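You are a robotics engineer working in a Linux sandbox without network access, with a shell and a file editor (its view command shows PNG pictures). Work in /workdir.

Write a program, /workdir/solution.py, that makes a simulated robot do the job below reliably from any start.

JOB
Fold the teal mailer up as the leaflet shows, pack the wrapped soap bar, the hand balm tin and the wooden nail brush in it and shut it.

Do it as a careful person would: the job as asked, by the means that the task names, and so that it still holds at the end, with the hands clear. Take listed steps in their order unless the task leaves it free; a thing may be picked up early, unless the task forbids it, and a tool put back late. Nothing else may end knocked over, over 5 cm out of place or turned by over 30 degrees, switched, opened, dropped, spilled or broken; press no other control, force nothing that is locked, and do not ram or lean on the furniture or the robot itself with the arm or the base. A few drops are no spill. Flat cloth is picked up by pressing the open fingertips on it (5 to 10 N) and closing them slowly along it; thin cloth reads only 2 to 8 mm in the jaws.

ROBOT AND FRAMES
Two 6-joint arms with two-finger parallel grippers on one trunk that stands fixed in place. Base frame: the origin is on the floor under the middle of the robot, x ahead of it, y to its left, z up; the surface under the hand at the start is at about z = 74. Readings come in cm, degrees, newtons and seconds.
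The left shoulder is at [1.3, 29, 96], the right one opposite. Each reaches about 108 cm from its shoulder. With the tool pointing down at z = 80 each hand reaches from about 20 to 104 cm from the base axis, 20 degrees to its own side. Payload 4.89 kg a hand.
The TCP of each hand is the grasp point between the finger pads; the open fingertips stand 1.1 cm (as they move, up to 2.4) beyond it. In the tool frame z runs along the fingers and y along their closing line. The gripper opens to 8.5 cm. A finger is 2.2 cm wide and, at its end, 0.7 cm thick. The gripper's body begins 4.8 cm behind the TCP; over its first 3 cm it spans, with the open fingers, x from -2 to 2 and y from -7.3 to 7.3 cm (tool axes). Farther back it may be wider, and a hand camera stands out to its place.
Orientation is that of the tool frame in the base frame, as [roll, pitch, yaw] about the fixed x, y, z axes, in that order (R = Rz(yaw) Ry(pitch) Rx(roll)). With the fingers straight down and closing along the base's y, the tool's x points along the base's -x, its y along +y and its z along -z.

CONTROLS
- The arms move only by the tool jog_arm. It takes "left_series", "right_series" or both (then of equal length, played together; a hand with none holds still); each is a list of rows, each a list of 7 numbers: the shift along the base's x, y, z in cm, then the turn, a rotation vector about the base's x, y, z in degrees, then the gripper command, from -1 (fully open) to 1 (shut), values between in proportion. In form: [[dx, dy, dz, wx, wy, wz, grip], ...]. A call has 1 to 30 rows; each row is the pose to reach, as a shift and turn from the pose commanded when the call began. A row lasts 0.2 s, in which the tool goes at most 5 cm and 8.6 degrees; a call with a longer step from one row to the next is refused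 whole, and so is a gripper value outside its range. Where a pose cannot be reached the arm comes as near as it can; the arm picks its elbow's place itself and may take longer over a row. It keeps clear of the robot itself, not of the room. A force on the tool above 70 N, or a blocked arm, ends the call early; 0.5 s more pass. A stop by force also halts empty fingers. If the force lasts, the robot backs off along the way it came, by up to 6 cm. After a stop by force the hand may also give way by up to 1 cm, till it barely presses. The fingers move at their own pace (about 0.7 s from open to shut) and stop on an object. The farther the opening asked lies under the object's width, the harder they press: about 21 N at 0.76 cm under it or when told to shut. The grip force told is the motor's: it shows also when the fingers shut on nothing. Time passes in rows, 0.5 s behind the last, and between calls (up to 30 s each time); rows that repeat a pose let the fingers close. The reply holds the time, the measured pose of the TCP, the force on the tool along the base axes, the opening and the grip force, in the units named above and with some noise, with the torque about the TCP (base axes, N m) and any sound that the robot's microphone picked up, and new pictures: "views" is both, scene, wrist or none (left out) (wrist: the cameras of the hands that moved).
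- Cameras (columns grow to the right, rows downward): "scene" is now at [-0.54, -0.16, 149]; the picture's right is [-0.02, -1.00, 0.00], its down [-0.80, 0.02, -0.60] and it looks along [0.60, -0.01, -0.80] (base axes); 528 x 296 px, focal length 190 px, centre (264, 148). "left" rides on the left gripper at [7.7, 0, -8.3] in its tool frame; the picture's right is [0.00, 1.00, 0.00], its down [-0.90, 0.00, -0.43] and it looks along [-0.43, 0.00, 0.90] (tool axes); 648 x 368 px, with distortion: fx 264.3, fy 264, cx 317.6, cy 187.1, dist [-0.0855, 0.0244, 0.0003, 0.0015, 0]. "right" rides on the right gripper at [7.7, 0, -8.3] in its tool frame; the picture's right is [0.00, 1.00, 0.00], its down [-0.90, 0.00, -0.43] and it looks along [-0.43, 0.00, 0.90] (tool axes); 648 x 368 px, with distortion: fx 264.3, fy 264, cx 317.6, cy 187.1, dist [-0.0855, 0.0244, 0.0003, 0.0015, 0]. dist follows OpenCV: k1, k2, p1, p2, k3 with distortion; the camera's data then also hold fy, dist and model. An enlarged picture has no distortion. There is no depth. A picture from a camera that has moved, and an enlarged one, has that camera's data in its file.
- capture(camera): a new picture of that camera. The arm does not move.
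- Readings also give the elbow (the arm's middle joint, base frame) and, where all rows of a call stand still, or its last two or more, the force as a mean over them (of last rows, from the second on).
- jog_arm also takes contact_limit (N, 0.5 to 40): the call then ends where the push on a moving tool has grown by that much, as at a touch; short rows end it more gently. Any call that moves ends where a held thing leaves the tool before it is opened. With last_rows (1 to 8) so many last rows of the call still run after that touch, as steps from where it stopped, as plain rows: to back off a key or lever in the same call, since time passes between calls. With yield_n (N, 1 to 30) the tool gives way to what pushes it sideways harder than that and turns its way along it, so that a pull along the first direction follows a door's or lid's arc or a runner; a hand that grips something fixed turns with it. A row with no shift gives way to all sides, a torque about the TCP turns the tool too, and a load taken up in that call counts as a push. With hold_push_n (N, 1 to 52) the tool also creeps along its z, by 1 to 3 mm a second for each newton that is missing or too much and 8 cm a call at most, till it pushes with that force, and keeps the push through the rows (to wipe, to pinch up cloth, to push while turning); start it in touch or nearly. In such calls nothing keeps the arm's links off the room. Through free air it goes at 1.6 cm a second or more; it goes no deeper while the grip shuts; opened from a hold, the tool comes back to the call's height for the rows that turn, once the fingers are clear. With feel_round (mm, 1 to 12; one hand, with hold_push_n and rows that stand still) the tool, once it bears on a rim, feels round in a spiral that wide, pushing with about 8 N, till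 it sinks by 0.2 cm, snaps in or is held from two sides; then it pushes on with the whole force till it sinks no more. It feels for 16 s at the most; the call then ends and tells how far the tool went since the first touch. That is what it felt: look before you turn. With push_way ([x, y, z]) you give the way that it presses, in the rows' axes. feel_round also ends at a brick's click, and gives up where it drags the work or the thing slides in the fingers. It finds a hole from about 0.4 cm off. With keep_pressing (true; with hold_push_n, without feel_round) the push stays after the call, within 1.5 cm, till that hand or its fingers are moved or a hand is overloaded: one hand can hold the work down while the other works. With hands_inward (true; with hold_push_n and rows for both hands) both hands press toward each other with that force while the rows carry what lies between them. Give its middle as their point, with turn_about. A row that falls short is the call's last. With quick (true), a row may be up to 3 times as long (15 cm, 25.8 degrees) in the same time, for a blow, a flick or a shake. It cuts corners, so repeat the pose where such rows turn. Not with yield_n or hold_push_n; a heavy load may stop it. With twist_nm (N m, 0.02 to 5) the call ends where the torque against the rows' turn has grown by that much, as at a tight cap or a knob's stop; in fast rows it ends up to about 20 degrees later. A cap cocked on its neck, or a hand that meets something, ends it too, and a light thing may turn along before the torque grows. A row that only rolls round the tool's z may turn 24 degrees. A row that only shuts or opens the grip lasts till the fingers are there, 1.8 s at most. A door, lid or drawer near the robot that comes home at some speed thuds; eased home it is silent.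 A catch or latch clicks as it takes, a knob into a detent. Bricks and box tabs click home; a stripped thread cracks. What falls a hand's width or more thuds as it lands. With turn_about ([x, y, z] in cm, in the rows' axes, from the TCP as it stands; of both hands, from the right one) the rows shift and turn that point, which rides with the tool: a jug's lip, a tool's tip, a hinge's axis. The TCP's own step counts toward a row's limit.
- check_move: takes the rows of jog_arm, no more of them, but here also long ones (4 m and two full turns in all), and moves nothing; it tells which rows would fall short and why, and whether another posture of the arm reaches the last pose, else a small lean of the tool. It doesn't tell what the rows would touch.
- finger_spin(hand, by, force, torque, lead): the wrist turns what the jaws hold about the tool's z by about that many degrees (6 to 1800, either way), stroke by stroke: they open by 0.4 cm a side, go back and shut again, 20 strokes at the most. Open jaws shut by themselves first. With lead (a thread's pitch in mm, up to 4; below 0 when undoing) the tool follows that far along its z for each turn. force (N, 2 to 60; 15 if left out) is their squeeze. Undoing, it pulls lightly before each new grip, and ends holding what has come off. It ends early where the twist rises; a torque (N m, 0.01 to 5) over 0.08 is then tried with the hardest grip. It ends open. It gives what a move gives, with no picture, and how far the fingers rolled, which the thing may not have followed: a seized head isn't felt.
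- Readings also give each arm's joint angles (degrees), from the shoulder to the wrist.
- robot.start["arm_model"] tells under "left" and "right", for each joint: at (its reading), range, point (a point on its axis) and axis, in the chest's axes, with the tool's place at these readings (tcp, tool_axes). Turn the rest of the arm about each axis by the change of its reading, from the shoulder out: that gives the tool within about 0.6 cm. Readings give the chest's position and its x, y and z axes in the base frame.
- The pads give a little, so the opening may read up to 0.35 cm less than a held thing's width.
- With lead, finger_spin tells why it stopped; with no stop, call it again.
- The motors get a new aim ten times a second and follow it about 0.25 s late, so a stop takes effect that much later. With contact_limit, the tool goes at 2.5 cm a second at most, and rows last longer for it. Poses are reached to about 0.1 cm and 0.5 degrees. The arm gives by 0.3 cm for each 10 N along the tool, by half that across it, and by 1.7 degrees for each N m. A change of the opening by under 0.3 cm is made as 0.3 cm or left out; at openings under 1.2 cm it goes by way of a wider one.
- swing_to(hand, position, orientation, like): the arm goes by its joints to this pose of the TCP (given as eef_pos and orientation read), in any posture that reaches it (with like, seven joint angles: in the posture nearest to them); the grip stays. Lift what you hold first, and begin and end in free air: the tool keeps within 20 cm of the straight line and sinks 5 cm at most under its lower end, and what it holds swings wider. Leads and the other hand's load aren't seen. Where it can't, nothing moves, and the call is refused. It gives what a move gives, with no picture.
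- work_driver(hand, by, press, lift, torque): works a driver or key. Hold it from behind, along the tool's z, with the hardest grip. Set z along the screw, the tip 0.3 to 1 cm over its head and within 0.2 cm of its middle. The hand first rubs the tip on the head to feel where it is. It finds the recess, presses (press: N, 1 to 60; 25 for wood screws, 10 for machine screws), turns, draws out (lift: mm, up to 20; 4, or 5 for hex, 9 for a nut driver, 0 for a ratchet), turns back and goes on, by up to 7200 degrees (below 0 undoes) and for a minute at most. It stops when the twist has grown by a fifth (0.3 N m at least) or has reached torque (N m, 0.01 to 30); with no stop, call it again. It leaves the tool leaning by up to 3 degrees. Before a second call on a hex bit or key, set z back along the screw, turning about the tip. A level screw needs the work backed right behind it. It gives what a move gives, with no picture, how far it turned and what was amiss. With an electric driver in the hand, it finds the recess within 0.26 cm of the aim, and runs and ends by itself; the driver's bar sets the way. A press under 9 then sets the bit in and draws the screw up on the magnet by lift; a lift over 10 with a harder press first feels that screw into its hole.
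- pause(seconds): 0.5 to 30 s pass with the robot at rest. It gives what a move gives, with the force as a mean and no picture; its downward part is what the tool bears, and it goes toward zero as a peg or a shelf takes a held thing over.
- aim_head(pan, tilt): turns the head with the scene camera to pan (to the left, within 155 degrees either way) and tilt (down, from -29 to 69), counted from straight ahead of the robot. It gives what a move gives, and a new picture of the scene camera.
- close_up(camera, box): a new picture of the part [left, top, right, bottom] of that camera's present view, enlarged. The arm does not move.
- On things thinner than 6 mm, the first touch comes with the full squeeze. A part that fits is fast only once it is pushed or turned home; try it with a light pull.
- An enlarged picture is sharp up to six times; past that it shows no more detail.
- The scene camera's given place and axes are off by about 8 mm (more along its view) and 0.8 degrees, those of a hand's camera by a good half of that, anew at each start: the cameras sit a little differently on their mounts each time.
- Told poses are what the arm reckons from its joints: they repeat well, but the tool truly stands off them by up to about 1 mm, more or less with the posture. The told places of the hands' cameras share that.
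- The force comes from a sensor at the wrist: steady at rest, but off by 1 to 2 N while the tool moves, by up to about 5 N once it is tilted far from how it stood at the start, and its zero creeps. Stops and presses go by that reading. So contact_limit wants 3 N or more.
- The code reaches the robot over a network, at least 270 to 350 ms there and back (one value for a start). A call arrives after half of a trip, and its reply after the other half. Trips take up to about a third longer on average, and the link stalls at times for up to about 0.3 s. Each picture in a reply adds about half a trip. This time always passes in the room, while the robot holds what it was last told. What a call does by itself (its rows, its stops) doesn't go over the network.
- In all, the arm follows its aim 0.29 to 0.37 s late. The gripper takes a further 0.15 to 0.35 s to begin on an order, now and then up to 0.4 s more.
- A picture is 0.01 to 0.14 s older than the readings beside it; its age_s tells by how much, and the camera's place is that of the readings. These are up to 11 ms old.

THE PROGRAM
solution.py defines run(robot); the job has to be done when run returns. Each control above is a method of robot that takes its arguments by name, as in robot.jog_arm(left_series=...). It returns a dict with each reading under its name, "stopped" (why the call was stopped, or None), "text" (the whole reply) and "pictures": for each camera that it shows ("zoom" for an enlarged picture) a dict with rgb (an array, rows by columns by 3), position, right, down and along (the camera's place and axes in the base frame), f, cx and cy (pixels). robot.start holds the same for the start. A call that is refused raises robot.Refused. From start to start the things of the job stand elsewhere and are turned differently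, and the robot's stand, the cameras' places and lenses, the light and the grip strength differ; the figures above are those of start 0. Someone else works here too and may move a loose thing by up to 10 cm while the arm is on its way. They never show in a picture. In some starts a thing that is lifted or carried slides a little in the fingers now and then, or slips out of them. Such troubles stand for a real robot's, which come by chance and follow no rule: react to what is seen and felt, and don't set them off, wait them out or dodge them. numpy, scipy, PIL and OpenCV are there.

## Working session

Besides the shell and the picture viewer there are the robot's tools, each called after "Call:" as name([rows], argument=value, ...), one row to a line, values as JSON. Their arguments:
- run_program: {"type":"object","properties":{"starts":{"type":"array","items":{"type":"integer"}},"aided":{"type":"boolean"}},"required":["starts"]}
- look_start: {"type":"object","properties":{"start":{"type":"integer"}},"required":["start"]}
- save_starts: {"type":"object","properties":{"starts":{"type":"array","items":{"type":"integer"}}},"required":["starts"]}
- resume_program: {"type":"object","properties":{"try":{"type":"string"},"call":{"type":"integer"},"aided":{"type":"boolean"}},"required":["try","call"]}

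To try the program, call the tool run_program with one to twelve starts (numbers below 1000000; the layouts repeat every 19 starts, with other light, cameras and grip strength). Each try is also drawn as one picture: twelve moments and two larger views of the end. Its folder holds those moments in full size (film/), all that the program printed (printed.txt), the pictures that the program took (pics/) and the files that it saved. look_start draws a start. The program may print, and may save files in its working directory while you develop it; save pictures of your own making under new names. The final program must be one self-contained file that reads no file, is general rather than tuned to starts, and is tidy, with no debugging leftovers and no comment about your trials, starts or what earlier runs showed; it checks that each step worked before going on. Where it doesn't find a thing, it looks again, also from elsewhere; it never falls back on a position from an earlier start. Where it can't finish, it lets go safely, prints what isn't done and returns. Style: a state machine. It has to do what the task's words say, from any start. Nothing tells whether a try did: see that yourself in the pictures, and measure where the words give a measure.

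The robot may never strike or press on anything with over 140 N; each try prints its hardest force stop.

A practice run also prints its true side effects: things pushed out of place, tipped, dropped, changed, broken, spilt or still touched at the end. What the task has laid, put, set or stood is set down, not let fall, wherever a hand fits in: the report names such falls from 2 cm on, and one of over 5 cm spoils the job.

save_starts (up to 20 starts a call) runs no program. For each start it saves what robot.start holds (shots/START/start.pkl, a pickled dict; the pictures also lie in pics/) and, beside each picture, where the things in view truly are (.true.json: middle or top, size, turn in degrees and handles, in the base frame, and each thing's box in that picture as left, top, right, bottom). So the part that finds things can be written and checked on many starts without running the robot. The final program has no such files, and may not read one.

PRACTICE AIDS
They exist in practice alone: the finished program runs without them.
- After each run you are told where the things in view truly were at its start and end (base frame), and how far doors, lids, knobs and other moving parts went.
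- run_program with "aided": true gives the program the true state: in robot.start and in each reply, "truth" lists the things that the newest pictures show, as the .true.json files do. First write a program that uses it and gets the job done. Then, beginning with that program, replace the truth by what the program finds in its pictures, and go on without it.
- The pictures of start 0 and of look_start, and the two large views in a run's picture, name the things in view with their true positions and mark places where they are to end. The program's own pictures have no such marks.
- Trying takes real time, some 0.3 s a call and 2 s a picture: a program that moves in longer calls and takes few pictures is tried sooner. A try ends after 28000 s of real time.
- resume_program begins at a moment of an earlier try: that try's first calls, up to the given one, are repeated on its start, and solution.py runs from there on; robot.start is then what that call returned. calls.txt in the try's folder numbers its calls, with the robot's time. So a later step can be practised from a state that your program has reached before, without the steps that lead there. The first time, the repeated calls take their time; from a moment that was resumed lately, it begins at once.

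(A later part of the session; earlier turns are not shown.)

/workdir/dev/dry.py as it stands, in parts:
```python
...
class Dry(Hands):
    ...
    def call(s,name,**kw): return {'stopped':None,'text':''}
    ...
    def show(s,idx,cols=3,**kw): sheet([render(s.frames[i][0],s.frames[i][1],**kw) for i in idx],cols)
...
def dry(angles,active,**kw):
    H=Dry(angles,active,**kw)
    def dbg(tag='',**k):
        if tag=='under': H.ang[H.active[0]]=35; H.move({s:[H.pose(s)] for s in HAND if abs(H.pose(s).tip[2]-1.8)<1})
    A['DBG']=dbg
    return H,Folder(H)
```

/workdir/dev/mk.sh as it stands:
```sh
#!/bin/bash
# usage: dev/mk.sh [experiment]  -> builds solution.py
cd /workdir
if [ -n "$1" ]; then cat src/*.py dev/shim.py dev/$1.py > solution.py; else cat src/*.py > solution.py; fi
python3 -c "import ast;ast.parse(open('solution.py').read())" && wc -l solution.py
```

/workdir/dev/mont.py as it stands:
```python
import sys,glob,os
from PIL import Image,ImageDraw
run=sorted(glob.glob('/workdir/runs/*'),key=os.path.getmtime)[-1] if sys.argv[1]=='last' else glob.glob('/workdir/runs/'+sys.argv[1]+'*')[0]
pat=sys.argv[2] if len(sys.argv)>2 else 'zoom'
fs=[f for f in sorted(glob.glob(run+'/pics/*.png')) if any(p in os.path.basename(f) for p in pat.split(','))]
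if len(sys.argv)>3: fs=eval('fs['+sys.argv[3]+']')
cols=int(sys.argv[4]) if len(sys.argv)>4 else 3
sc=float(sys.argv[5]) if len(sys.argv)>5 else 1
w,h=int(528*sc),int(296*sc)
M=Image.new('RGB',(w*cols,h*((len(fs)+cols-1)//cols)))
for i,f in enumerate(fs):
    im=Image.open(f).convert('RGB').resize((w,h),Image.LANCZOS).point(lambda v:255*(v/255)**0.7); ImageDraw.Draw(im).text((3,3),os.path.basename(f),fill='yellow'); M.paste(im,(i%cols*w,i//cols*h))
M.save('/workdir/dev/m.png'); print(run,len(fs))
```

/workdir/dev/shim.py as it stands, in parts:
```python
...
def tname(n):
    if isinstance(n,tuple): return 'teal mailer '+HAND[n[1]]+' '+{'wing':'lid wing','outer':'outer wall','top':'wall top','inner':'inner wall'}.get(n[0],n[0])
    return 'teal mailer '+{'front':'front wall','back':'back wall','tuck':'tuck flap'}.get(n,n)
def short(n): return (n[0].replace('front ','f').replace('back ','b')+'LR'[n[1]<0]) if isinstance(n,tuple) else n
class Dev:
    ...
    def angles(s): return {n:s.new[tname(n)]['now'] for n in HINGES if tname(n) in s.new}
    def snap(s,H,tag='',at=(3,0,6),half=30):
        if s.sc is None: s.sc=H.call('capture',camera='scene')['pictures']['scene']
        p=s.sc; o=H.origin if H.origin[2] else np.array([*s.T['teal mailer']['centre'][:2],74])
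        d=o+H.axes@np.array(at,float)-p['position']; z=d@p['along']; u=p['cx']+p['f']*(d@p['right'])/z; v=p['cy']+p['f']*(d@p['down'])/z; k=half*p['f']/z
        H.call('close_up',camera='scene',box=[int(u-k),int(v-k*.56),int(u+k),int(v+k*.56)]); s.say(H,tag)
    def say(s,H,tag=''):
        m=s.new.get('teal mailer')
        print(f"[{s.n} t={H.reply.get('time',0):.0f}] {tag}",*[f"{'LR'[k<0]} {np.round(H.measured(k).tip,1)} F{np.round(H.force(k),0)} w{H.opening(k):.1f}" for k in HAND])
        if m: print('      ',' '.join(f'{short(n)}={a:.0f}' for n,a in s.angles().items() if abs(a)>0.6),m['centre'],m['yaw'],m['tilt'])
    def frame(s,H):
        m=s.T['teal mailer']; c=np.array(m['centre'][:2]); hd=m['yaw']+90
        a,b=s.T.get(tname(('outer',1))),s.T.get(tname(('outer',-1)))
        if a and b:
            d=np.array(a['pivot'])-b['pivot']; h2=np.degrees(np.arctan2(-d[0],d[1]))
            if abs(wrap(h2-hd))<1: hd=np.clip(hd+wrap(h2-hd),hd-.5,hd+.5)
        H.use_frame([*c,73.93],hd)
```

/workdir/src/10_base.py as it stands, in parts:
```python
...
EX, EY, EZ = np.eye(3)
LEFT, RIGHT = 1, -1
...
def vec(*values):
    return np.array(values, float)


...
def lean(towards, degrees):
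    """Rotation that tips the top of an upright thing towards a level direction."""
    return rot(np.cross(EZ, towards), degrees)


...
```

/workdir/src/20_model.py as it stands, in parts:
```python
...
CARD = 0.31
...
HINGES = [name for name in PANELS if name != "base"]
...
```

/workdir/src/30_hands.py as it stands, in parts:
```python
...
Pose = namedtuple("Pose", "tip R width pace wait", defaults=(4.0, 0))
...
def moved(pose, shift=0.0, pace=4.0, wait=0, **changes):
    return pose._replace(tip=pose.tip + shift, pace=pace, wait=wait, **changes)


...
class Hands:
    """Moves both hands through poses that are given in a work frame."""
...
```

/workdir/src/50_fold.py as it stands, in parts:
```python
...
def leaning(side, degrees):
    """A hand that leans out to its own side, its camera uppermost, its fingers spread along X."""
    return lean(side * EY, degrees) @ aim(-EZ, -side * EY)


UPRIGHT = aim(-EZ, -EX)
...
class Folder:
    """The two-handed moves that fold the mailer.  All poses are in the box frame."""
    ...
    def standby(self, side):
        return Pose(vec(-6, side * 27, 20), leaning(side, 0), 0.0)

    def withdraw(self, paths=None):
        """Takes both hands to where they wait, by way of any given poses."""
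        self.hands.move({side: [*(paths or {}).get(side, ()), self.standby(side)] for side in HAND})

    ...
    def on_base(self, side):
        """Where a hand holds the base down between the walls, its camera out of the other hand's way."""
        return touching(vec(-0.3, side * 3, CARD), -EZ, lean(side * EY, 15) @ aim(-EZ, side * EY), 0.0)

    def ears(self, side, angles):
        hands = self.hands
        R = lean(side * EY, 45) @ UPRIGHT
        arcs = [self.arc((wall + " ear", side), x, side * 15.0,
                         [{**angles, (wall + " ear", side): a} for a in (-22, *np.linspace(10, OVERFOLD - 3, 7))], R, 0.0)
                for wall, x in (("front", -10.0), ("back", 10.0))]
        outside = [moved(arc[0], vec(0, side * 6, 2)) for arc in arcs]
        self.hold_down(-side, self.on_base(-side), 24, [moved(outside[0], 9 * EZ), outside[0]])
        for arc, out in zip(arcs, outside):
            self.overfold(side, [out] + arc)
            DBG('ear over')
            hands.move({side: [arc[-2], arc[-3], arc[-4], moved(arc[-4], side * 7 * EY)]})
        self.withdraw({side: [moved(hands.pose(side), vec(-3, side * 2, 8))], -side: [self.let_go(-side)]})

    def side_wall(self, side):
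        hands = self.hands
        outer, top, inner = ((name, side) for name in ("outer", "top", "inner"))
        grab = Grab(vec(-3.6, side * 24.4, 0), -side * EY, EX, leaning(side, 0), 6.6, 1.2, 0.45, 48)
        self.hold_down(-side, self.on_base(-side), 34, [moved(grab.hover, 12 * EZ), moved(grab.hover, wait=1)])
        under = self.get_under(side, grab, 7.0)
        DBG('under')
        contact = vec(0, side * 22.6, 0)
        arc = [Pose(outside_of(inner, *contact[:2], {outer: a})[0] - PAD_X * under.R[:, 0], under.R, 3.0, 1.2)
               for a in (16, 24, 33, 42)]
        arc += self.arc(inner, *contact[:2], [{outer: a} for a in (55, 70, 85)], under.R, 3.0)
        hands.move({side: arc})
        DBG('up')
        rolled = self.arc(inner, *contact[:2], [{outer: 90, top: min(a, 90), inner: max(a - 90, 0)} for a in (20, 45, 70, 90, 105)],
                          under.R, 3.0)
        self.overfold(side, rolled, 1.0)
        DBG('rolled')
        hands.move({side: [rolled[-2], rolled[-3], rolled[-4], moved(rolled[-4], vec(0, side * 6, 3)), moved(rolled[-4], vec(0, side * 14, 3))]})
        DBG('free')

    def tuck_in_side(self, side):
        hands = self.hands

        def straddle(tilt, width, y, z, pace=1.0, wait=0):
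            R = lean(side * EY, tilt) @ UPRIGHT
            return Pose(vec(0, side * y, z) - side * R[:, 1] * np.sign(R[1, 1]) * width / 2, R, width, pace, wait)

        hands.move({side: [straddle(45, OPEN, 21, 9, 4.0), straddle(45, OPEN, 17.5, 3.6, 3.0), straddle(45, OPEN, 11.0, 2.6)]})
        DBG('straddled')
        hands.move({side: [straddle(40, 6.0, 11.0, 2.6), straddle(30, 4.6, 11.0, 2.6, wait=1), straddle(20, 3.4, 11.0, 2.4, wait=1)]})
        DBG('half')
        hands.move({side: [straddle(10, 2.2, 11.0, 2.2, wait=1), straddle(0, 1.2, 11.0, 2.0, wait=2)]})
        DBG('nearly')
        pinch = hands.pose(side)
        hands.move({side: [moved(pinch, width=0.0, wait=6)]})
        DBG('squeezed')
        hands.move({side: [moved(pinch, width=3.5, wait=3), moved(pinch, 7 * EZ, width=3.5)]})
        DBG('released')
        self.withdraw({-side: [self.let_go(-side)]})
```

```bash
cd /workdir; python3 - <<'EOF'
s=open('src/50_fold.py').read()
s=s.replace("Pose(vec(-6, side * 27, 20), leaning(side, 0), 0.0)","Pose(vec(-6, side * 27, 20), UPRIGHT, 0.0)")
s=s.replace("vec(-0.3, side * 3, CARD), -EZ, lean(side * EY, 15)","vec(-0.3, side * 4, CARD), -EZ, lean(side * EY, 15)")
s=s.replace("""        R = lean(side * EY, 45) @ UPRIGHT
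        arcs""","""        R = lean(-EX, 17) @ lean(side * EY, 45) @ UPRIGHT
        arcs""")
open('src/50_fold.py','w').write(s)
EOF
cat > dev/t3.py <<'EOF'
from dry import *
an={'front':78,'back':77,'lid':1,('wing',1):23}
for s in(1,-1):
    H,F=dry(an,[('front ear',s),('back ear',s)]); F.ears(s,{'front':78,'back':77}); an=H.ang
an.update({('outer',-1):90,('top',-1):90,('inner',-1):90,'front':85,'back':85,('front ear',-1):90,('back ear',-1):90})
H,F=dry(an,[('outer',1),('top',1),('inner',1)],limits={('outer',1):90,('top',1):90}); F.side_wall(1); F.tuck_in_side(1)
n=len(H.frames); H.show(np.linspace(70,n-50,12).astype(int),4,eye=(-70,15,15),at=(0,8,6),f=900,size=(400,300))
EOF
cd dev; python3 t3.py | grep -v '^    ' | cut -c1-220
```

```text
m1 f35 RL  | fearL=0(0) bearL=0(0) j5 76..90 j6 -66..6 j5 44..85 j6 -42..-8 
m2 f59 L L.spring/fearL=1.1 | fearL=134(134) bearL=0(0) pad backing follower j5 43..44 j6 -42..-6 
m3 f73 L  | fearL=76(134) bearL=0(0) j5 43..44 j6 -33..-8 
m4 f111 L L.xbox/wingL=0.2 L.spring/fearL=1.3 L.spring/bearL=1.4 | fearL=76(134) bearL=133(133) pad backing follower j5 43..44 j6 -32..-5 
m5 f125 L L.xbox/wingL=0.7 L.spring/fearL=1.3 | fearL=76(134) bearL=75(133) j5 43..44 j6 -26..-7 
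m6 f128 R  | fearL=76(134) bearL=75(133) j5 76..76 j6 -64..-64 
m7 f161 LR  | fearL=76(134) bearL=75(133) j5 43..90 j6 -32..-5 j5 76..90 j6 -66..9 
m1 f35 LR  | fearR=0(0) bearR=0(0) j5 75..89 j6 -77..-8 j5 43..86 j6 -15..7 
m2 f59 R R.spring/fearR=1.1 | fearR=134(134) bearR=0(0) pad backing follower j5 43..49 j6 -15..13 
m3 f73 R  | fearR=76(134) bearR=0(0) j5 43..48 j6 -10..12 
m4 f111 R R.coupler/wingR=1.3 R.spring/fearR=1.3 R.spring/bearR=1.4 | fearR=76(134) bearR=133(133) pad backing follower j5 43..48 j6 -10..11 
m5 f125 R R.spring/fearR=1.3 | fearR=76(134) bearR=75(133) j5 44..48 j6 -8..10 
m6 f128 L  | fearR=76(134) bearR=75(133) j5 76..76 j6 -74..-74 
m7 f161 LR  | fearR=76(134) bearR=75(133) j5 75..90 j6 -76..-5 j5 43..90 j6 -12..9 
m1 f35 RL R.coupler/lid=1.3 | outerL=0(0) topL=0(0) innerL=0(0) j5 76..90 j6 -66..6 j5 90..90 j6 3..89 
m2 f36 L R.coupler/lid=1.3 | outerL=0(0) topL=0(0) innerL=0(0) j5 90..90 j6 89..89 
m3 f39 L R.coupler/lid=1.3 | outerL=0(0) topL=0(0) innerL=0(0) j5 90..90 j6 90..90 
m4 f54 L LOW 12 R.coupler/lid=1.3 L.cam/wingL=1.4 | outerL=0(0) topL=0(0) innerL=0(0) j5 47..90 j6 49..91 
m5 f55 L LOW 12 R.coupler/lid=1.3 | outerL=16(16) topL=0(0) innerL=0(0) j5 47..47 j6 58..58 
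m6 f73 L LOW 14 L.coupler/wingL=1.3 R.coupler/lid=1.3 | outerL=85(85) topL=0(0) innerL=0(0) pad follower j5 43..47 j6 57..74 
m7 f87 L gap (4.49, 'xbox', 'pad') L.coupler/wingL=-0.7 L.spring/innerL=1.1 L.spring/topL=1.2 R.coupler/lid=1.3 | outerL=90(90) topL=90(90) innerL=13(13) pad j5 42..43 j6 75..88 
m8 f109 L gap (4.49, 'xbox', 'pad') L.coupler/wingL=-0.5 L.palm/innerL=1.1 R.coupler/lid=1.3 | outerL=50(90) topL=50(90) innerL=3(13) j5 42..46 j6 61..88 
m9 f135 L gap (4.64, 'xbox', 'backing') L.xbox/wingL=-0.7 L.follower/fearL=-0.2 L.follower/bearL=-0.2 R.coupler/lid=1.3 | outerL=90(90) topL=70(90) innerL=3(13) pad backing follower j5 45..47 j6 -21..54 
m10 f141 L gap (5.71, 'backing', 'xbox') L.xbox/wingL=-0.7 L.follower/fearL=-0.2 L.follower/bearL=-0.2 R.coupler/lid=1.3 L.spring/topL=1.3 | outerL=90(90) topL=90(90) innerL=52(52) pad backing j5 48..70 j6 -4..7 
m11 f145 L gap (3.75, 'coupler', 'xbox') ARMS 18 L.xbox/wingL=-0.4 L.follower/fearL=-0.2 L.follower/bearL=-0.2 L.spring/outerL=0.2 L.spring/topL=0.2 | outerL=90(90) topL=90(90) innerL=86(86) pad backing j5 75..90 j6 9..1
m12 f146 L gap (3.97, 'driver', 'xbox') ARMS 18 L.backing/innerL=-0.8 L.backing/outerL=-0.6 L.spring/topL=-0.4 L.follower/fearL=-0.1 L.follower/bearL=-0.1 | outerL=90(90) topL=90(90) innerL=111(111) pad backing j5 90..90
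m13 f154 L gap (3.42, 'xbox', 'coupler') ARMS 18 L.pad/bearL=-0.1 L.pad/fearL=0.0 L.xbox/wingL=0.3 L.spring/outerL=0.6 L.spring/topL=0.6 | outerL=50(90) topL=50(90) innerL=62(111) j5 90..90 j6 15..15 
m14 f157 R gap (4.48, 'coupler', 'xbox') ARMS 19 L.xbox/wingL=1.2 R.coupler/lid=1.3 | outerL=50(90) topL=50(90) innerL=62(111) j5 76..76 j6 -64..-64 
m15 f190 LR gap (5.39, 'coupler', 'xbox') ARMS 20  | outerL=50(90) topL=50(90) innerL=62(111) j5 90..90 j6 -5..14 j5 76..90 j6 -66..9 
```

View /workdir/dev/m.png

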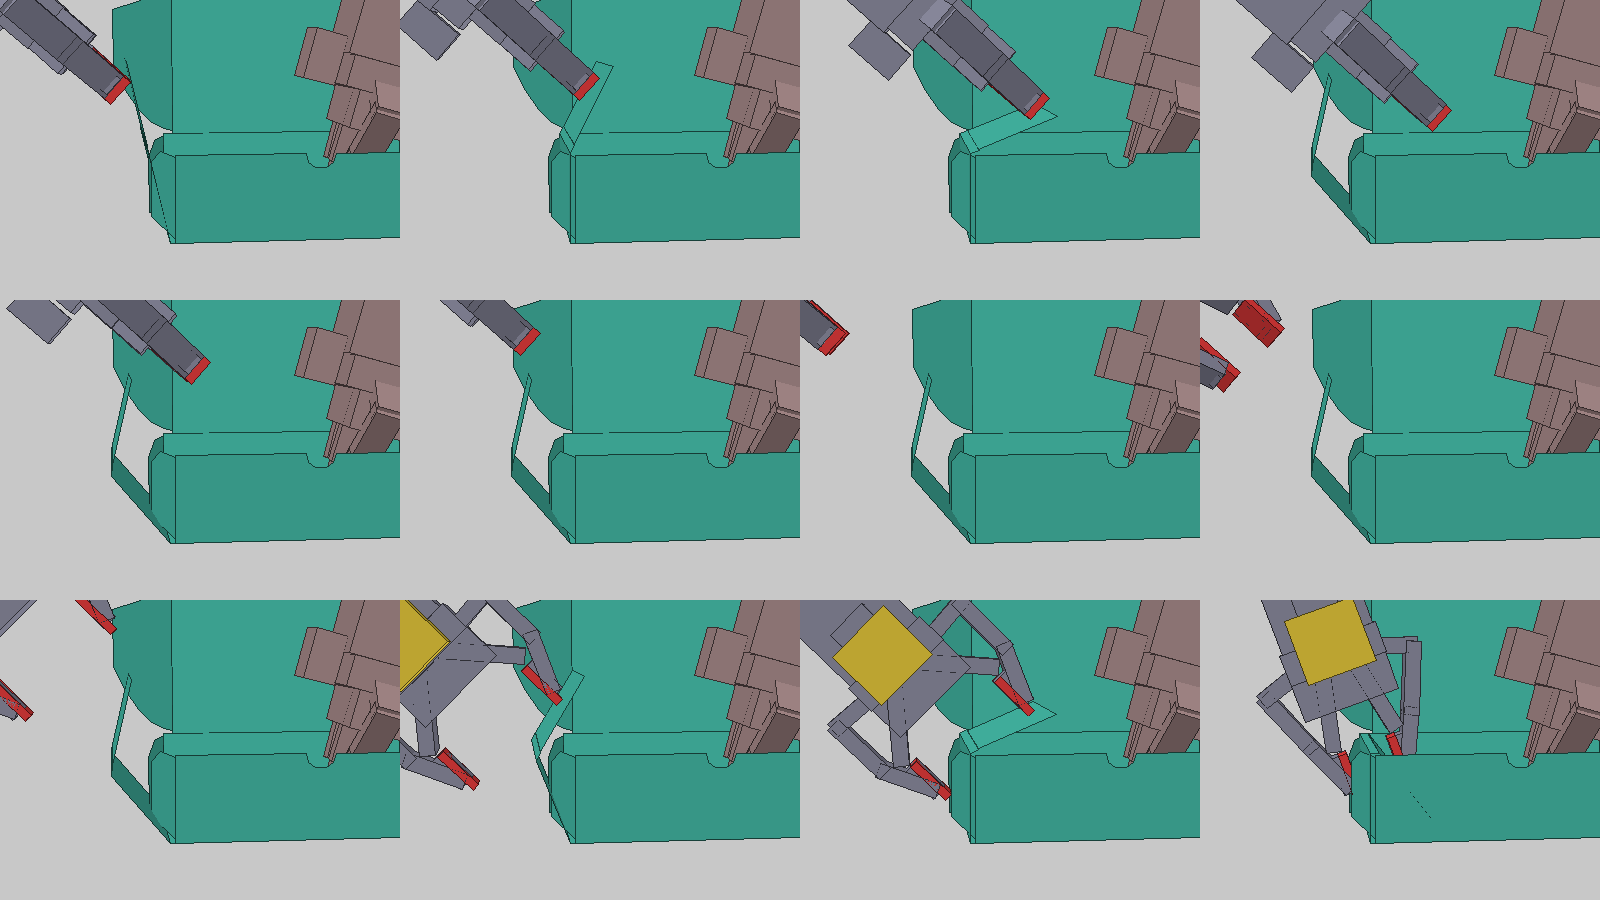

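```bash
cd /workdir; python3 - <<'EOF'
s=open('src/50_fold.py').read()
s=s.replace("contact = vec(0, side * 22.6, 0)","contact = vec(-1.5, side * 22.6, 0)").replace("under.R, 3.0","under.R, 2.0")
s=s.replace("""            R = lean(side * EY, tilt) @ UPRIGHT
            return Pose(vec(0, side * y, z)""","""            R = lean(-EX, 10) @ lean(side * EY, tilt) @ UPRIGHT
            return Pose(vec(-0.3, side * y, z)""")
s=s.replace("R = lean(-EX, 17) @ lean","R = lean(-EX, 20) @ lean")
s=s.replace("moved(pinch, 7 * EZ, width=3.5)","moved(pinch, -8 * pinch.R[:, 2], width=3.5)")
open('src/50_fold.py','w').write(s)
s=open('dev/shim.py').read()
s=s.replace("""H.call('close_up',camera='scene',box=[int(u-k),int(v-k*.56),int(u+k),int(v+k*.56)]); s.say(H,tag)""",
"""H.call('close_up',camera='scene',box=[int(u-k),int(v-k*.56),int(u+k),int(v+k*.56)]); N=s.new
        for c in cams: H.call('capture',camera=c); N.update(s.new)
        s.new=N; s.say(H,tag)""").replace("at=(3,0,6),half=30):","at=(3,0,6),half=30,cams=()):")
open('dev/shim.py','w').write(s)
EOF
cat > dev/x1.py <<'EOF'
def run(robot):
    global DBG
    D=Dev(robot); H=Hands(D); D.snap(H); D.frame(H); F=Folder(H)
    DBG=lambda tag='',**k: D.snap(H,tag,**k)
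    F.withdraw(); an={'front':78,'back':77}
    F.ears(RIGHT,an); DBG('R ears',cams=['left']); D.frame(H)
    F.ears(LEFT,an); DBG('L ears',cams=['left']); D.frame(H)
    DBG=lambda tag='',**k: D.snap(H,tag,cams=['left'])
    F.side_wall(LEFT); F.tuck_in_side(LEFT); DBG('L wall')
EOF
dev/mk.sh x1; tail -3 runs/033_start12/calls.txt
```

```text
545 solution.py
36 95.3 s jog_arm
37 98.9 s jog_arm
38 99.3 s close_up
```

Call:
resume_program(try="033_start12", call=37, aided=true)

```text
start 12: the program crashed; ended at 227 s after 56 calls; force stops 0; side effects: gift box is still touched; gift box left side is still touched; gift box left inner is still touched; picture: runs/034_start12/film.png
truly, at the start (base frame, cm): teal mailer middle [53.2, 3.0, 74.1], turned -87.0 degrees; wrapped soap bar middle [43.5, 34.6, 75.0], turned -22.0 degrees; teal mailer inside top [53.6, 3.0, 74.3], turned -87.0 degrees; hand balm tin middle [64.5, -27.9, 74.9], turned 95.0 degrees; wooden nail brush middle [45.6, -28.2, 75.0], turned -145.0 degrees; teal mailer left inner wall middle [52.1, 24.2, 74.1], turned to 0.0 degrees (shut 90.0, open 0.0); teal mailer left wall top middle [52.2, 20.7, 74.1], turned to 0.0 degrees (shut 90.0, open 0.0); teal mailer left back ear middle [62.2, 17.0, 74.1], turned to 0.0 degrees (shut 90.0, open 0.0); teal mailer left outer wall middle [52.4, 17.1, 74.1], turned to 0.0 degrees (shut 90.0, open 0.0); teal mailer left lid wing middle [72.3, 16.2, 74.1], turned to 0.0 degrees (shut 90.0, open 0.0); teal mailer left front ear middle [42.7, 16.0, 74.1], turned to -0.0 degrees (shut 90.0, open 0.0); teal mailer right inner wall middle [54.3, -18.2, 74.1], turned to 0.0 degrees (shut 90.0, open 0.0); leaflet middle [87.0, -32.5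, 87.3], turned -94.0 degrees; teal mailer right wall top middle [54.1, -14.7, 74.1], turned to 0.0 degrees (shut 90.0, open 0.0); teal mailer back wall middle [63.1, 3.5, 74.1], turned to -0.0 degrees (shut 90.0, open 0.0); teal mailer right outer wall middle [53.9, -11.1, 74.1], turned to 0.0 degrees (shut 90.0, open 0.0)
truly, at the end (base frame, cm): teal mailer middle [53.6, 2.9, 74.1], turned -88.0 degrees; wrapped soap bar middle [43.5, 34.6, 75.0], turned -22.0 degrees; teal mailer inside top [54.0, 2.9, 74.3], turned -88.0 degrees; hand balm tin middle [64.5, -27.9, 74.9], turned 95.0 degrees; wooden nail brush middle [45.6, -28.2, 75.0], turned -145.0 degrees; teal mailer left inner wall middle [53.3, 11.0, 79.5], turned to 107.0 degrees (shut 90.0, open 0.0); teal mailer left wall top middle [53.3, 13.7, 81.0], turned to 17.9 degrees (shut 90.0, open 0.0); teal mailer left outer wall middle [53.3, 13.8, 77.4], turned to 89.5 degrees (shut 90.0, open 0.0); teal mailer left front ear middle [48.7, 13.3, 77.9], turned to 89.6 degrees (shut 90.0, open 0.0); teal mailer front wall middle [46.1, 2.7, 77.3], turned to 75.3 degrees (shut 90.0, open 0.0); teal mailer back wall middle [61.1, 3.1, 77.3], turned to 74.9 degrees (shut 90.0, open 0.0); teal mailer right front ear middle [49.3, -8.3, 77.9], turned to 77.8 degrees (shut 90.0, open 0.0); teal mailer right back ear middle [58.5, -8.1, 77.9], turned to 77.0 degrees (shut 90.0, open 0.0); teal mailer right outer wall middle [54.0, -11.2, 74.2], turned to 0.0 degrees (shut 90.0, open 0.0); teal mailer left lid wing middle [62.3, 15.1, 87.1], turned to 22.6 degrees (shut 90.0, open 0.0); teal mailer right wall top middle [54.1, -14.8, 74.2], turned to -0.3 degrees (shut 90.0, open 0.0)
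truly, parts that move: teal mailer left inner wall turns from 90 (shut) to 0 (open) degrees: 0 at the start, 0 to 107 on the way, 107 at the end; teal mailer left wall top turns from 90 (shut) to 0 (open) degrees: 0 at the start, 0 to 23.2 on the way, 17.9 at the end; teal mailer left back ear turns from 90 (shut) to 0 (open) degrees: 0 at the start, -6.3 to 135.3 on the way, 89.4 at the end; teal mailer left outer wall turns from 90 (shut) to 0 (open) degrees: 0 at the start, 0 to 93.7 on the way, 89.5 at the end; teal mailer left lid wing turns from 90 (shut) to 0 (open) degrees: 0 at the start, 0 to 45.6 on the way, 22.6 at the end; teal mailer left front ear turns from 90 (shut) to 0 (open) degrees: -0 at the start, -0.9 to 136 on the way, 89.6 at the end; teal mailer right inner wall turns from 90 (shut) to 0 (open) degrees: 0 at the start, 0 to 0.3 on the way, 0.2 at the end; teal mailer right wall top turns from 90 (shut) to 0 (open) degrees: 0 at the start, -0.3 to 0 on the way, -0.3 at the end
2.9  0.5] F[-6. -3. 25.] w0.0
       front=76 back=76 fearL=78 bearL=135 wingL=23 fearR=78 bearR=77 [53.5, 2.9, 74.1] -88.0 0
[31 t=176] L ears L [-6. 27. 20.] F[0. 0. 0.] w0.0 R [ -6. -27.  20.] F[ 0. -0.  0.] w0.0
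       fearL=78 bearL=78 wingL=23 fearR=78 [53.5, 2.9, 74.1] -88.0 0
      hold -0.0643413478164101 [-5.87 -3.57 25.97]
      edge felt at [0.05 0.21 0.03] [-0.67  6.39  0.75] [-7.68 -4.31 34.74]
[39 t=195] under L [ 0.2 22.8  1.6] F[ 1.  1. -1.] w6.6 R [-0.3 -3.   0.5] F[-7. -4. 34.] w0.0
       front=76 back=74 fearL=78 bearL=78 outerL=11 topL=7 innerL=6 fearR=78 bearR=77 [53.5, 2.9, 74.1] -88.0 0
[42 t=201] up L [-1.5 12.5 11. ] F[ 0.  1. -0.] w2.0 R [-0.3 -3.   0.5] F[-7. -4. 34.] w0.0
       front=75 back=72 fearL=86 bearL=86 wingL=23 outerL=80 topL=7 innerL=6 fearR=78 bearR=77 [53.5, 2.9, 74.1] -88.0 0
[46 t=207] rolled L [-1.3  4.8  7. ] F[-0.  5. 17.] w2.0 R [-0.3 -3.   0.5] F[-6. -4. 34.] w0.0
       front=74 back=72 fearL=98 bearL=97 wingL=23 outerL=92 topL=18 innerL=86 fearR=78 bearR=77 [53.5, 2.9, 74.1] -88.0 0
[49 t=211] free L [-1.4 20.2 14.4] F[ 1. -1. -1.] w2.0 R [-0.3 -3.   0.5] F[-7. -5. 35.] w0.0
       front=74 back=72 lid=1 fearL=78 wingL=23 topL=18 innerL=46 fearR=78 bearR=77 [53.5, 2.9, 74.1] -88.0 0
[52 t=218] straddled L [-0.7  7.9  5.6] F[1. 4. 2.] w8.5 R [-0.3 -3.   0.5] F[-6. -4. 34.] w0.0
       front=74 back=71 fearL=90 bearL=90 wingL=23 outerL=89 topL=23 innerL=58 fearR=78 bearR=77 [53.6, 2.9, 74.1] -88.0 0
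[55 t=222] half L [-0.7  8.6  4.7] F[-14. -18.  37.] w5.1 R [-0.3 -3.   0.5] F[-5. -3. 32.] w0.0
       front=74 back=73 fearL=90 bearL=90 wingL=23 outerL=90 topL=10 innerL=105 fearR=78 bearR=77 [53.6, 2.9, 74.1] -88.0 0
Traceback (most recent call last):
  File "solution.py", line 545, in run
    F.side_wall(LEFT); F.tuck_in_side(LEFT); DBG('L wall')
                       ~~~~~~~~~~~~~~^^^^^^
  File "solution.py", line 490, in tuck_in_side
    hands.move({side: [straddle(10, 2.2, 11.0, 2.2, wait=1), straddle(0, 1.2, 11.0, 2.0, wait=2)]})
    ~~~~~~~~~~^^^^^^^^^^^^^^^^^^^^^^^^^^^^^^^^^^^^^^^^^^^^^^^^^^^^^^^^^^^^^^^^^^^^^^^^^^^^^^^^^^^^^
  File "solution.py", line 252, in move
    raise Setback(f"a move ended early: {stopped or 'out of reach'}")
<run_path>.Setback: a move ended early: out of reach
```

```bash
cd /workdir; grep -A1 -E 'ear over|R ears' runs/034_start12/printed.txt | grep -v '^--' | cut -c1-170; python3 dev/mont.py last zoom -7: 4 0.9; tail -32 runs/034_start12/calls.txt | tr '\n' ';'
```

```text
[8 t=118] ear over L [-0.2  3.   0.6] F[-3.  2. 24.] w0.0 R [-3.  -7.7  4.2] F[ 2. -0. -1.] w0.0
       front=78 back=76 fearL=-1 bearL=-1 fearR=135 bearR=-1 [53.5, 2.9, 74.1] -88.0 0
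[12 t=130] ear over L [-0.2  2.9  0.6] F[-3.  1. 24.] w0.0 R [ 3.2 -7.7  3.5] F[ 2.  0. -0.] w0.0
       front=76 back=77 fearL=-1 bearL=-1 fearR=78 bearR=134 [53.5, 2.9, 74.1] -88.0 0
[17 t=138] R ears L [-6. 27. 20.] F[-0. -0.  0.] w0.0 R [ -6. -27.  20.] F[-1.  1. -1.] w0.0
       fearL=-1 wingL=23 fearR=78 bearR=77 [53.5, 2.9, 74.1] -88.0 0
[22 t=154] ear over L [-3.   7.7  4.3] F[0. 0. 1.] w0.0 R [-0.2 -2.9  0.5] F[-6. -3. 25.] w0.0
       front=78 back=74 fearL=136 bearL=-1 fearR=78 bearR=77 [53.5, 2.9, 74.1] -88.0 0
[26 t=166] ear over L [3.3 7.7 3.5] F[-1.  0.  1.] w0.0 R [-0.2 -2.9  0.5] F[-6. -3. 25.] w0.0
       front=76 back=76 fearL=78 bearL=135 wingL=23 fearR=78 bearR=77 [53.5, 2.9, 74.1] -88.0 0
/workdir/runs/034_start12 7
62 166.5 s pause;63 166.9 s close_up;64 169.3 s jog_arm;65 171.2 s jog_arm;66 176.2 s jog_arm;67 176.6 s close_up;68 177.2 s capture;69 181.6 s jog_arm;70 184.4 s jog_arm;71 186.3 s jog_arm;72 188.0 s jog_arm;73 190.9 s jog_arm;74 195.1 s jog_arm;75 195.6 s close_up;76 196.2 s capture;77 201.2 s jog_arm;78 201.6 s close_up;79 202.2 s capture;80 205.0 s jog_arm;81 206.9 s pause;82 207.2 s close_up;83 207.8 s capture;84 210.7 s jog_arm;85 211.2 s close_up;86 211.9 s capture;87 217.8 s jog_arm;88 218.2 s close_up;89 218.8 s capture;90 222.0 s jog_arm;91 222.4 s close_up;92 223.1 s capture;93 226.4 s jog_arm;
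```

View /workdir/dev/m.png

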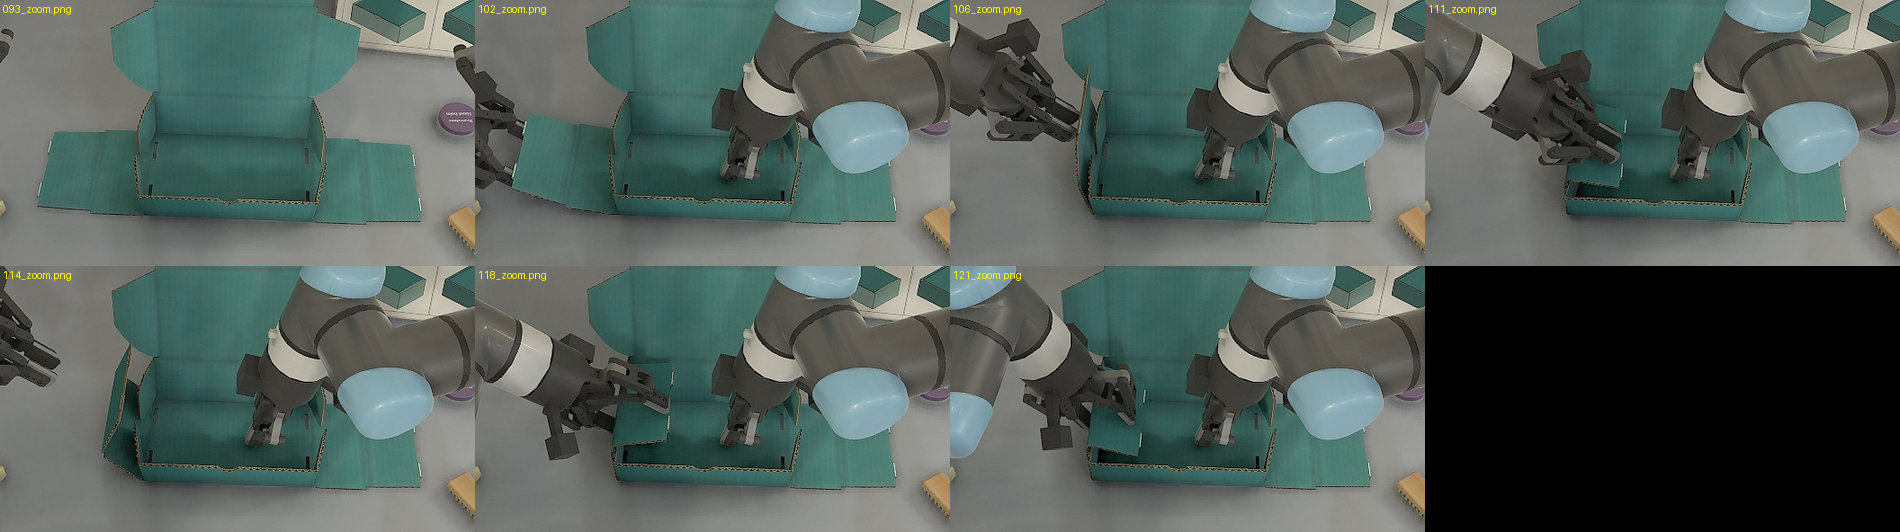

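```bash
cd /workdir; cat > dev/x1.py <<'EOF'
def run(robot):
    D=Dev(robot); H=Hands(D); H.width={LEFT:2.0,RIGHT:0.0}; D.snap(H); D.frame(H); F=Folder(H)
    D.snap(H,'',at=(-3,10,5),half=9)
    for n in HINGES:
        t=D.T.get(tname(n))
        if t: print(short(n),t['now'],H.axes.T@(np.array(t['centre'])-H.origin),H.axes.T@(np.array(t['pivot'])-H.origin),[H.axes.T@(np.array(h)-H.origin) for h in t.get('handles',[])])
    H.call('capture',camera='left'); H.call('capture',camera='right')
EOF
dev/mk.sh x1
```

```text
543 solution.py
```

Call:
resume_program(try="034_start12", call=81, aided=true)

```text
start 12: the program ran to its end; ended at 210 s after 5 calls; force stops 0; side effects: gift box is still touched; gift box left inner is still touched; picture: runs/035_start12/film.png
truly, at the start (base frame, cm): teal mailer middle [53.2, 3.0, 74.1], turned -87.0 degrees; wrapped soap bar middle [43.5, 34.6, 75.0], turned -22.0 degrees; teal mailer inside top [53.6, 3.0, 74.3], turned -87.0 degrees; hand balm tin middle [64.5, -27.9, 74.9], turned 95.0 degrees; wooden nail brush middle [45.6, -28.2, 75.0], turned -145.0 degrees; teal mailer left inner wall middle [52.1, 24.2, 74.1], turned to 0.0 degrees (shut 90.0, open 0.0); teal mailer left wall top middle [52.2, 20.7, 74.1], turned to 0.0 degrees (shut 90.0, open 0.0); teal mailer left back ear middle [62.2, 17.0, 74.1], turned to 0.0 degrees (shut 90.0, open 0.0); teal mailer left outer wall middle [52.4, 17.1, 74.1], turned to 0.0 degrees (shut 90.0, open 0.0); teal mailer left lid wing middle [72.3, 16.2, 74.1], turned to 0.0 degrees (shut 90.0, open 0.0); teal mailer left front ear middle [42.7, 16.0, 74.1], turned to -0.0 degrees (shut 90.0, open 0.0); teal mailer right inner wall middle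 [54.3, -18.2, 74.1], turned to 0.0 degrees (shut 90.0, open 0.0); leaflet middle [87.0, -32.5, 87.3], turned -94.0 degrees; teal mailer right wall top middle [54.1, -14.7, 74.1], turned to 0.0 degrees (shut 90.0, open 0.0); teal mailer back wall middle [63.1, 3.5, 74.1], turned to -0.0 degrees (shut 90.0, open 0.0); teal mailer right outer wall middle [53.9, -11.1, 74.1], turned to 0.0 degrees (shut 90.0, open 0.0)
truly, at the end (base frame, cm): teal mailer middle [53.5, 2.9, 74.1], turned -88.0 degrees; wrapped soap bar middle [43.5, 34.6, 75.0], turned -22.0 degrees; teal mailer inside top [53.9, 2.9, 74.3], turned -88.0 degrees; hand balm tin middle [64.5, -27.9, 74.9], turned 95.0 degrees; wooden nail brush middle [45.6, -28.2, 75.0], turned -145.0 degrees; teal mailer left inner wall middle [53.3, 10.3, 80.2], turned to 87.1 degrees (shut 90.0, open 0.0); teal mailer left wall top middle [53.2, 13.4, 81.0], turned to 20.5 degrees (shut 90.0, open 0.0); teal mailer left front ear middle [48.6, 13.0, 78.0], turned to 94.8 degrees (shut 90.0, open 0.0); teal mailer left outer wall middle [53.2, 13.6, 77.4], turned to 91.6 degrees (shut 90.0, open 0.0); teal mailer front wall middle [46.0, 2.7, 77.3], turned to 74.1 degrees (shut 90.0, open 0.0); teal mailer left back ear middle [58.0, 13.3, 78.0], turned to 94.4 degrees (shut 90.0, open 0.0); teal mailer back wall middle [61.2, 3.1, 77.3], turned to 72.8 degrees (shut 90.0, open 0.0); teal mailer right front ear middle [49.2, -8.4, 78.0], turned to 77.8 degrees (shut 90.0, open 0.0); teal mailer right back ear middle [58.7, -8.1, 78.0], turned to 77.0 degrees (shut 90.0, open 0.0); teal mailer right outer wall middle [54.0, -11.2, 74.2], turned to 0.0 degrees (shut 90.0, open 0.0); teal mailer left lid wing middle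 [62.7, 15.1, 87.0], turned to 22.7 degrees (shut 90.0, open 0.0)
truly, parts that move: teal mailer left inner wall turns from 90 (shut) to 0 (open) degrees: 0 at the start, 0 to 87.5 on the way, 87.1 at the end; teal mailer left wall top turns from 90 (shut) to 0 (open) degrees: 0 at the start, 0 to 20.5 on the way, 20.5 at the end; teal mailer left back ear turns from 90 (shut) to 0 (open) degrees: 0 at the start, -0.9 to 135.3 on the way, 94.4 at the end; teal mailer left outer wall turns from 90 (shut) to 0 (open) degrees: 0 at the start, 0 to 93.7 on the way, 91.6 at the end; teal mailer left lid wing turns from 90 (shut) to 0 (open) degrees: 0 at the start, 0 to 22.7 on the way, 22.7 at the end; teal mailer left front ear turns from 90 (shut) to 0 (open) degrees: -0 at the start, -0.9 to 136 on the way, 94.8 at the end; teal mailer right inner wall turns from 90 (shut) to 0 (open) degrees: 0 at the start, 0 to 0.2 on the way, 0.2 at the end; teal mailer right wall top turns from 90 (shut) to 0 (open) degrees: 0 at the start, -0.3 to 0 on the way, -0.3 at the end
[2 t=207]  L [52.   7.7 80.9] F[-0.  5. 17.] w2.0 R [53.3 -0.1 74.5] F[-6. -4. 34.] w0.0
       front=74 back=72 fearL=98 bearL=97 wingL=23 outerL=92 topL=18 innerL=86 fearR=78 bearR=77 [53.5, 2.9, 74.1] -88.0 0
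[3 t=207]  L [-1.3  4.8  7. ] F[-0.  5. 17.] w2.0 R [-0.3 -3.   0.5] F[-7. -4. 34.] w0.0
       front=74 back=72 fearL=96 bearL=95 wingL=23 outerL=92 topL=18 innerL=87 fearR=78 bearR=77 [53.5, 2.9, 74.1] -88.0 0
front 74.1 [-7.5   0.04  3.37] [-6.6   0.01  0.17] []
back 72.5 [ 7.7  -0.05  3.37] [ 6.7  -0.02  0.17] []
lid 1.0 [10.6  -0.04 12.67] [ 8.7  -0.08  6.37] []
fearL 96.1 [-4.57 10.15  4.07] [-7.46 10.55  3.37] [array([-2.08,  9.87,  4.37])]
bearL 95.3 [ 4.83 10.15  4.07] [ 7.74 10.45  3.37] [array([2.32, 9.93, 4.47])]
wingL 22.7 [ 9.69 11.89 13.07] [10.52  9.66 12.47] [array([ 9.26, 14.11, 14.67])]
outerL 91.9 [ 0.05 10.7   3.47] [ 0.05 10.8   0.17] []
topL 18.3 [ 0.04 10.5   7.07] [ 0.04 10.6   6.67] []
innerL 87.4 [0.04 7.3  6.37] [ 0.04 10.4   7.37] [array([0.06, 5.  , 5.67])]
fearR 77.8 [ -4.66 -11.15   4.07] [ -7.54 -10.46   3.37] [array([ -2.28, -11.63,   4.27])]
bearR 77.0 [  4.84 -11.16   4.07] [  7.66 -10.55   3.37] [array([  2.42, -11.68,   4.37])]
outerR 0.0 [  0.04 -14.11   0.27] [  0.05 -10.81   0.17] []
```

```bash
cd /workdir; python3 dev/mont.py last zoom,left,right -3: 2 1.6
```

```text
/workdir/runs/035_start12 3
```

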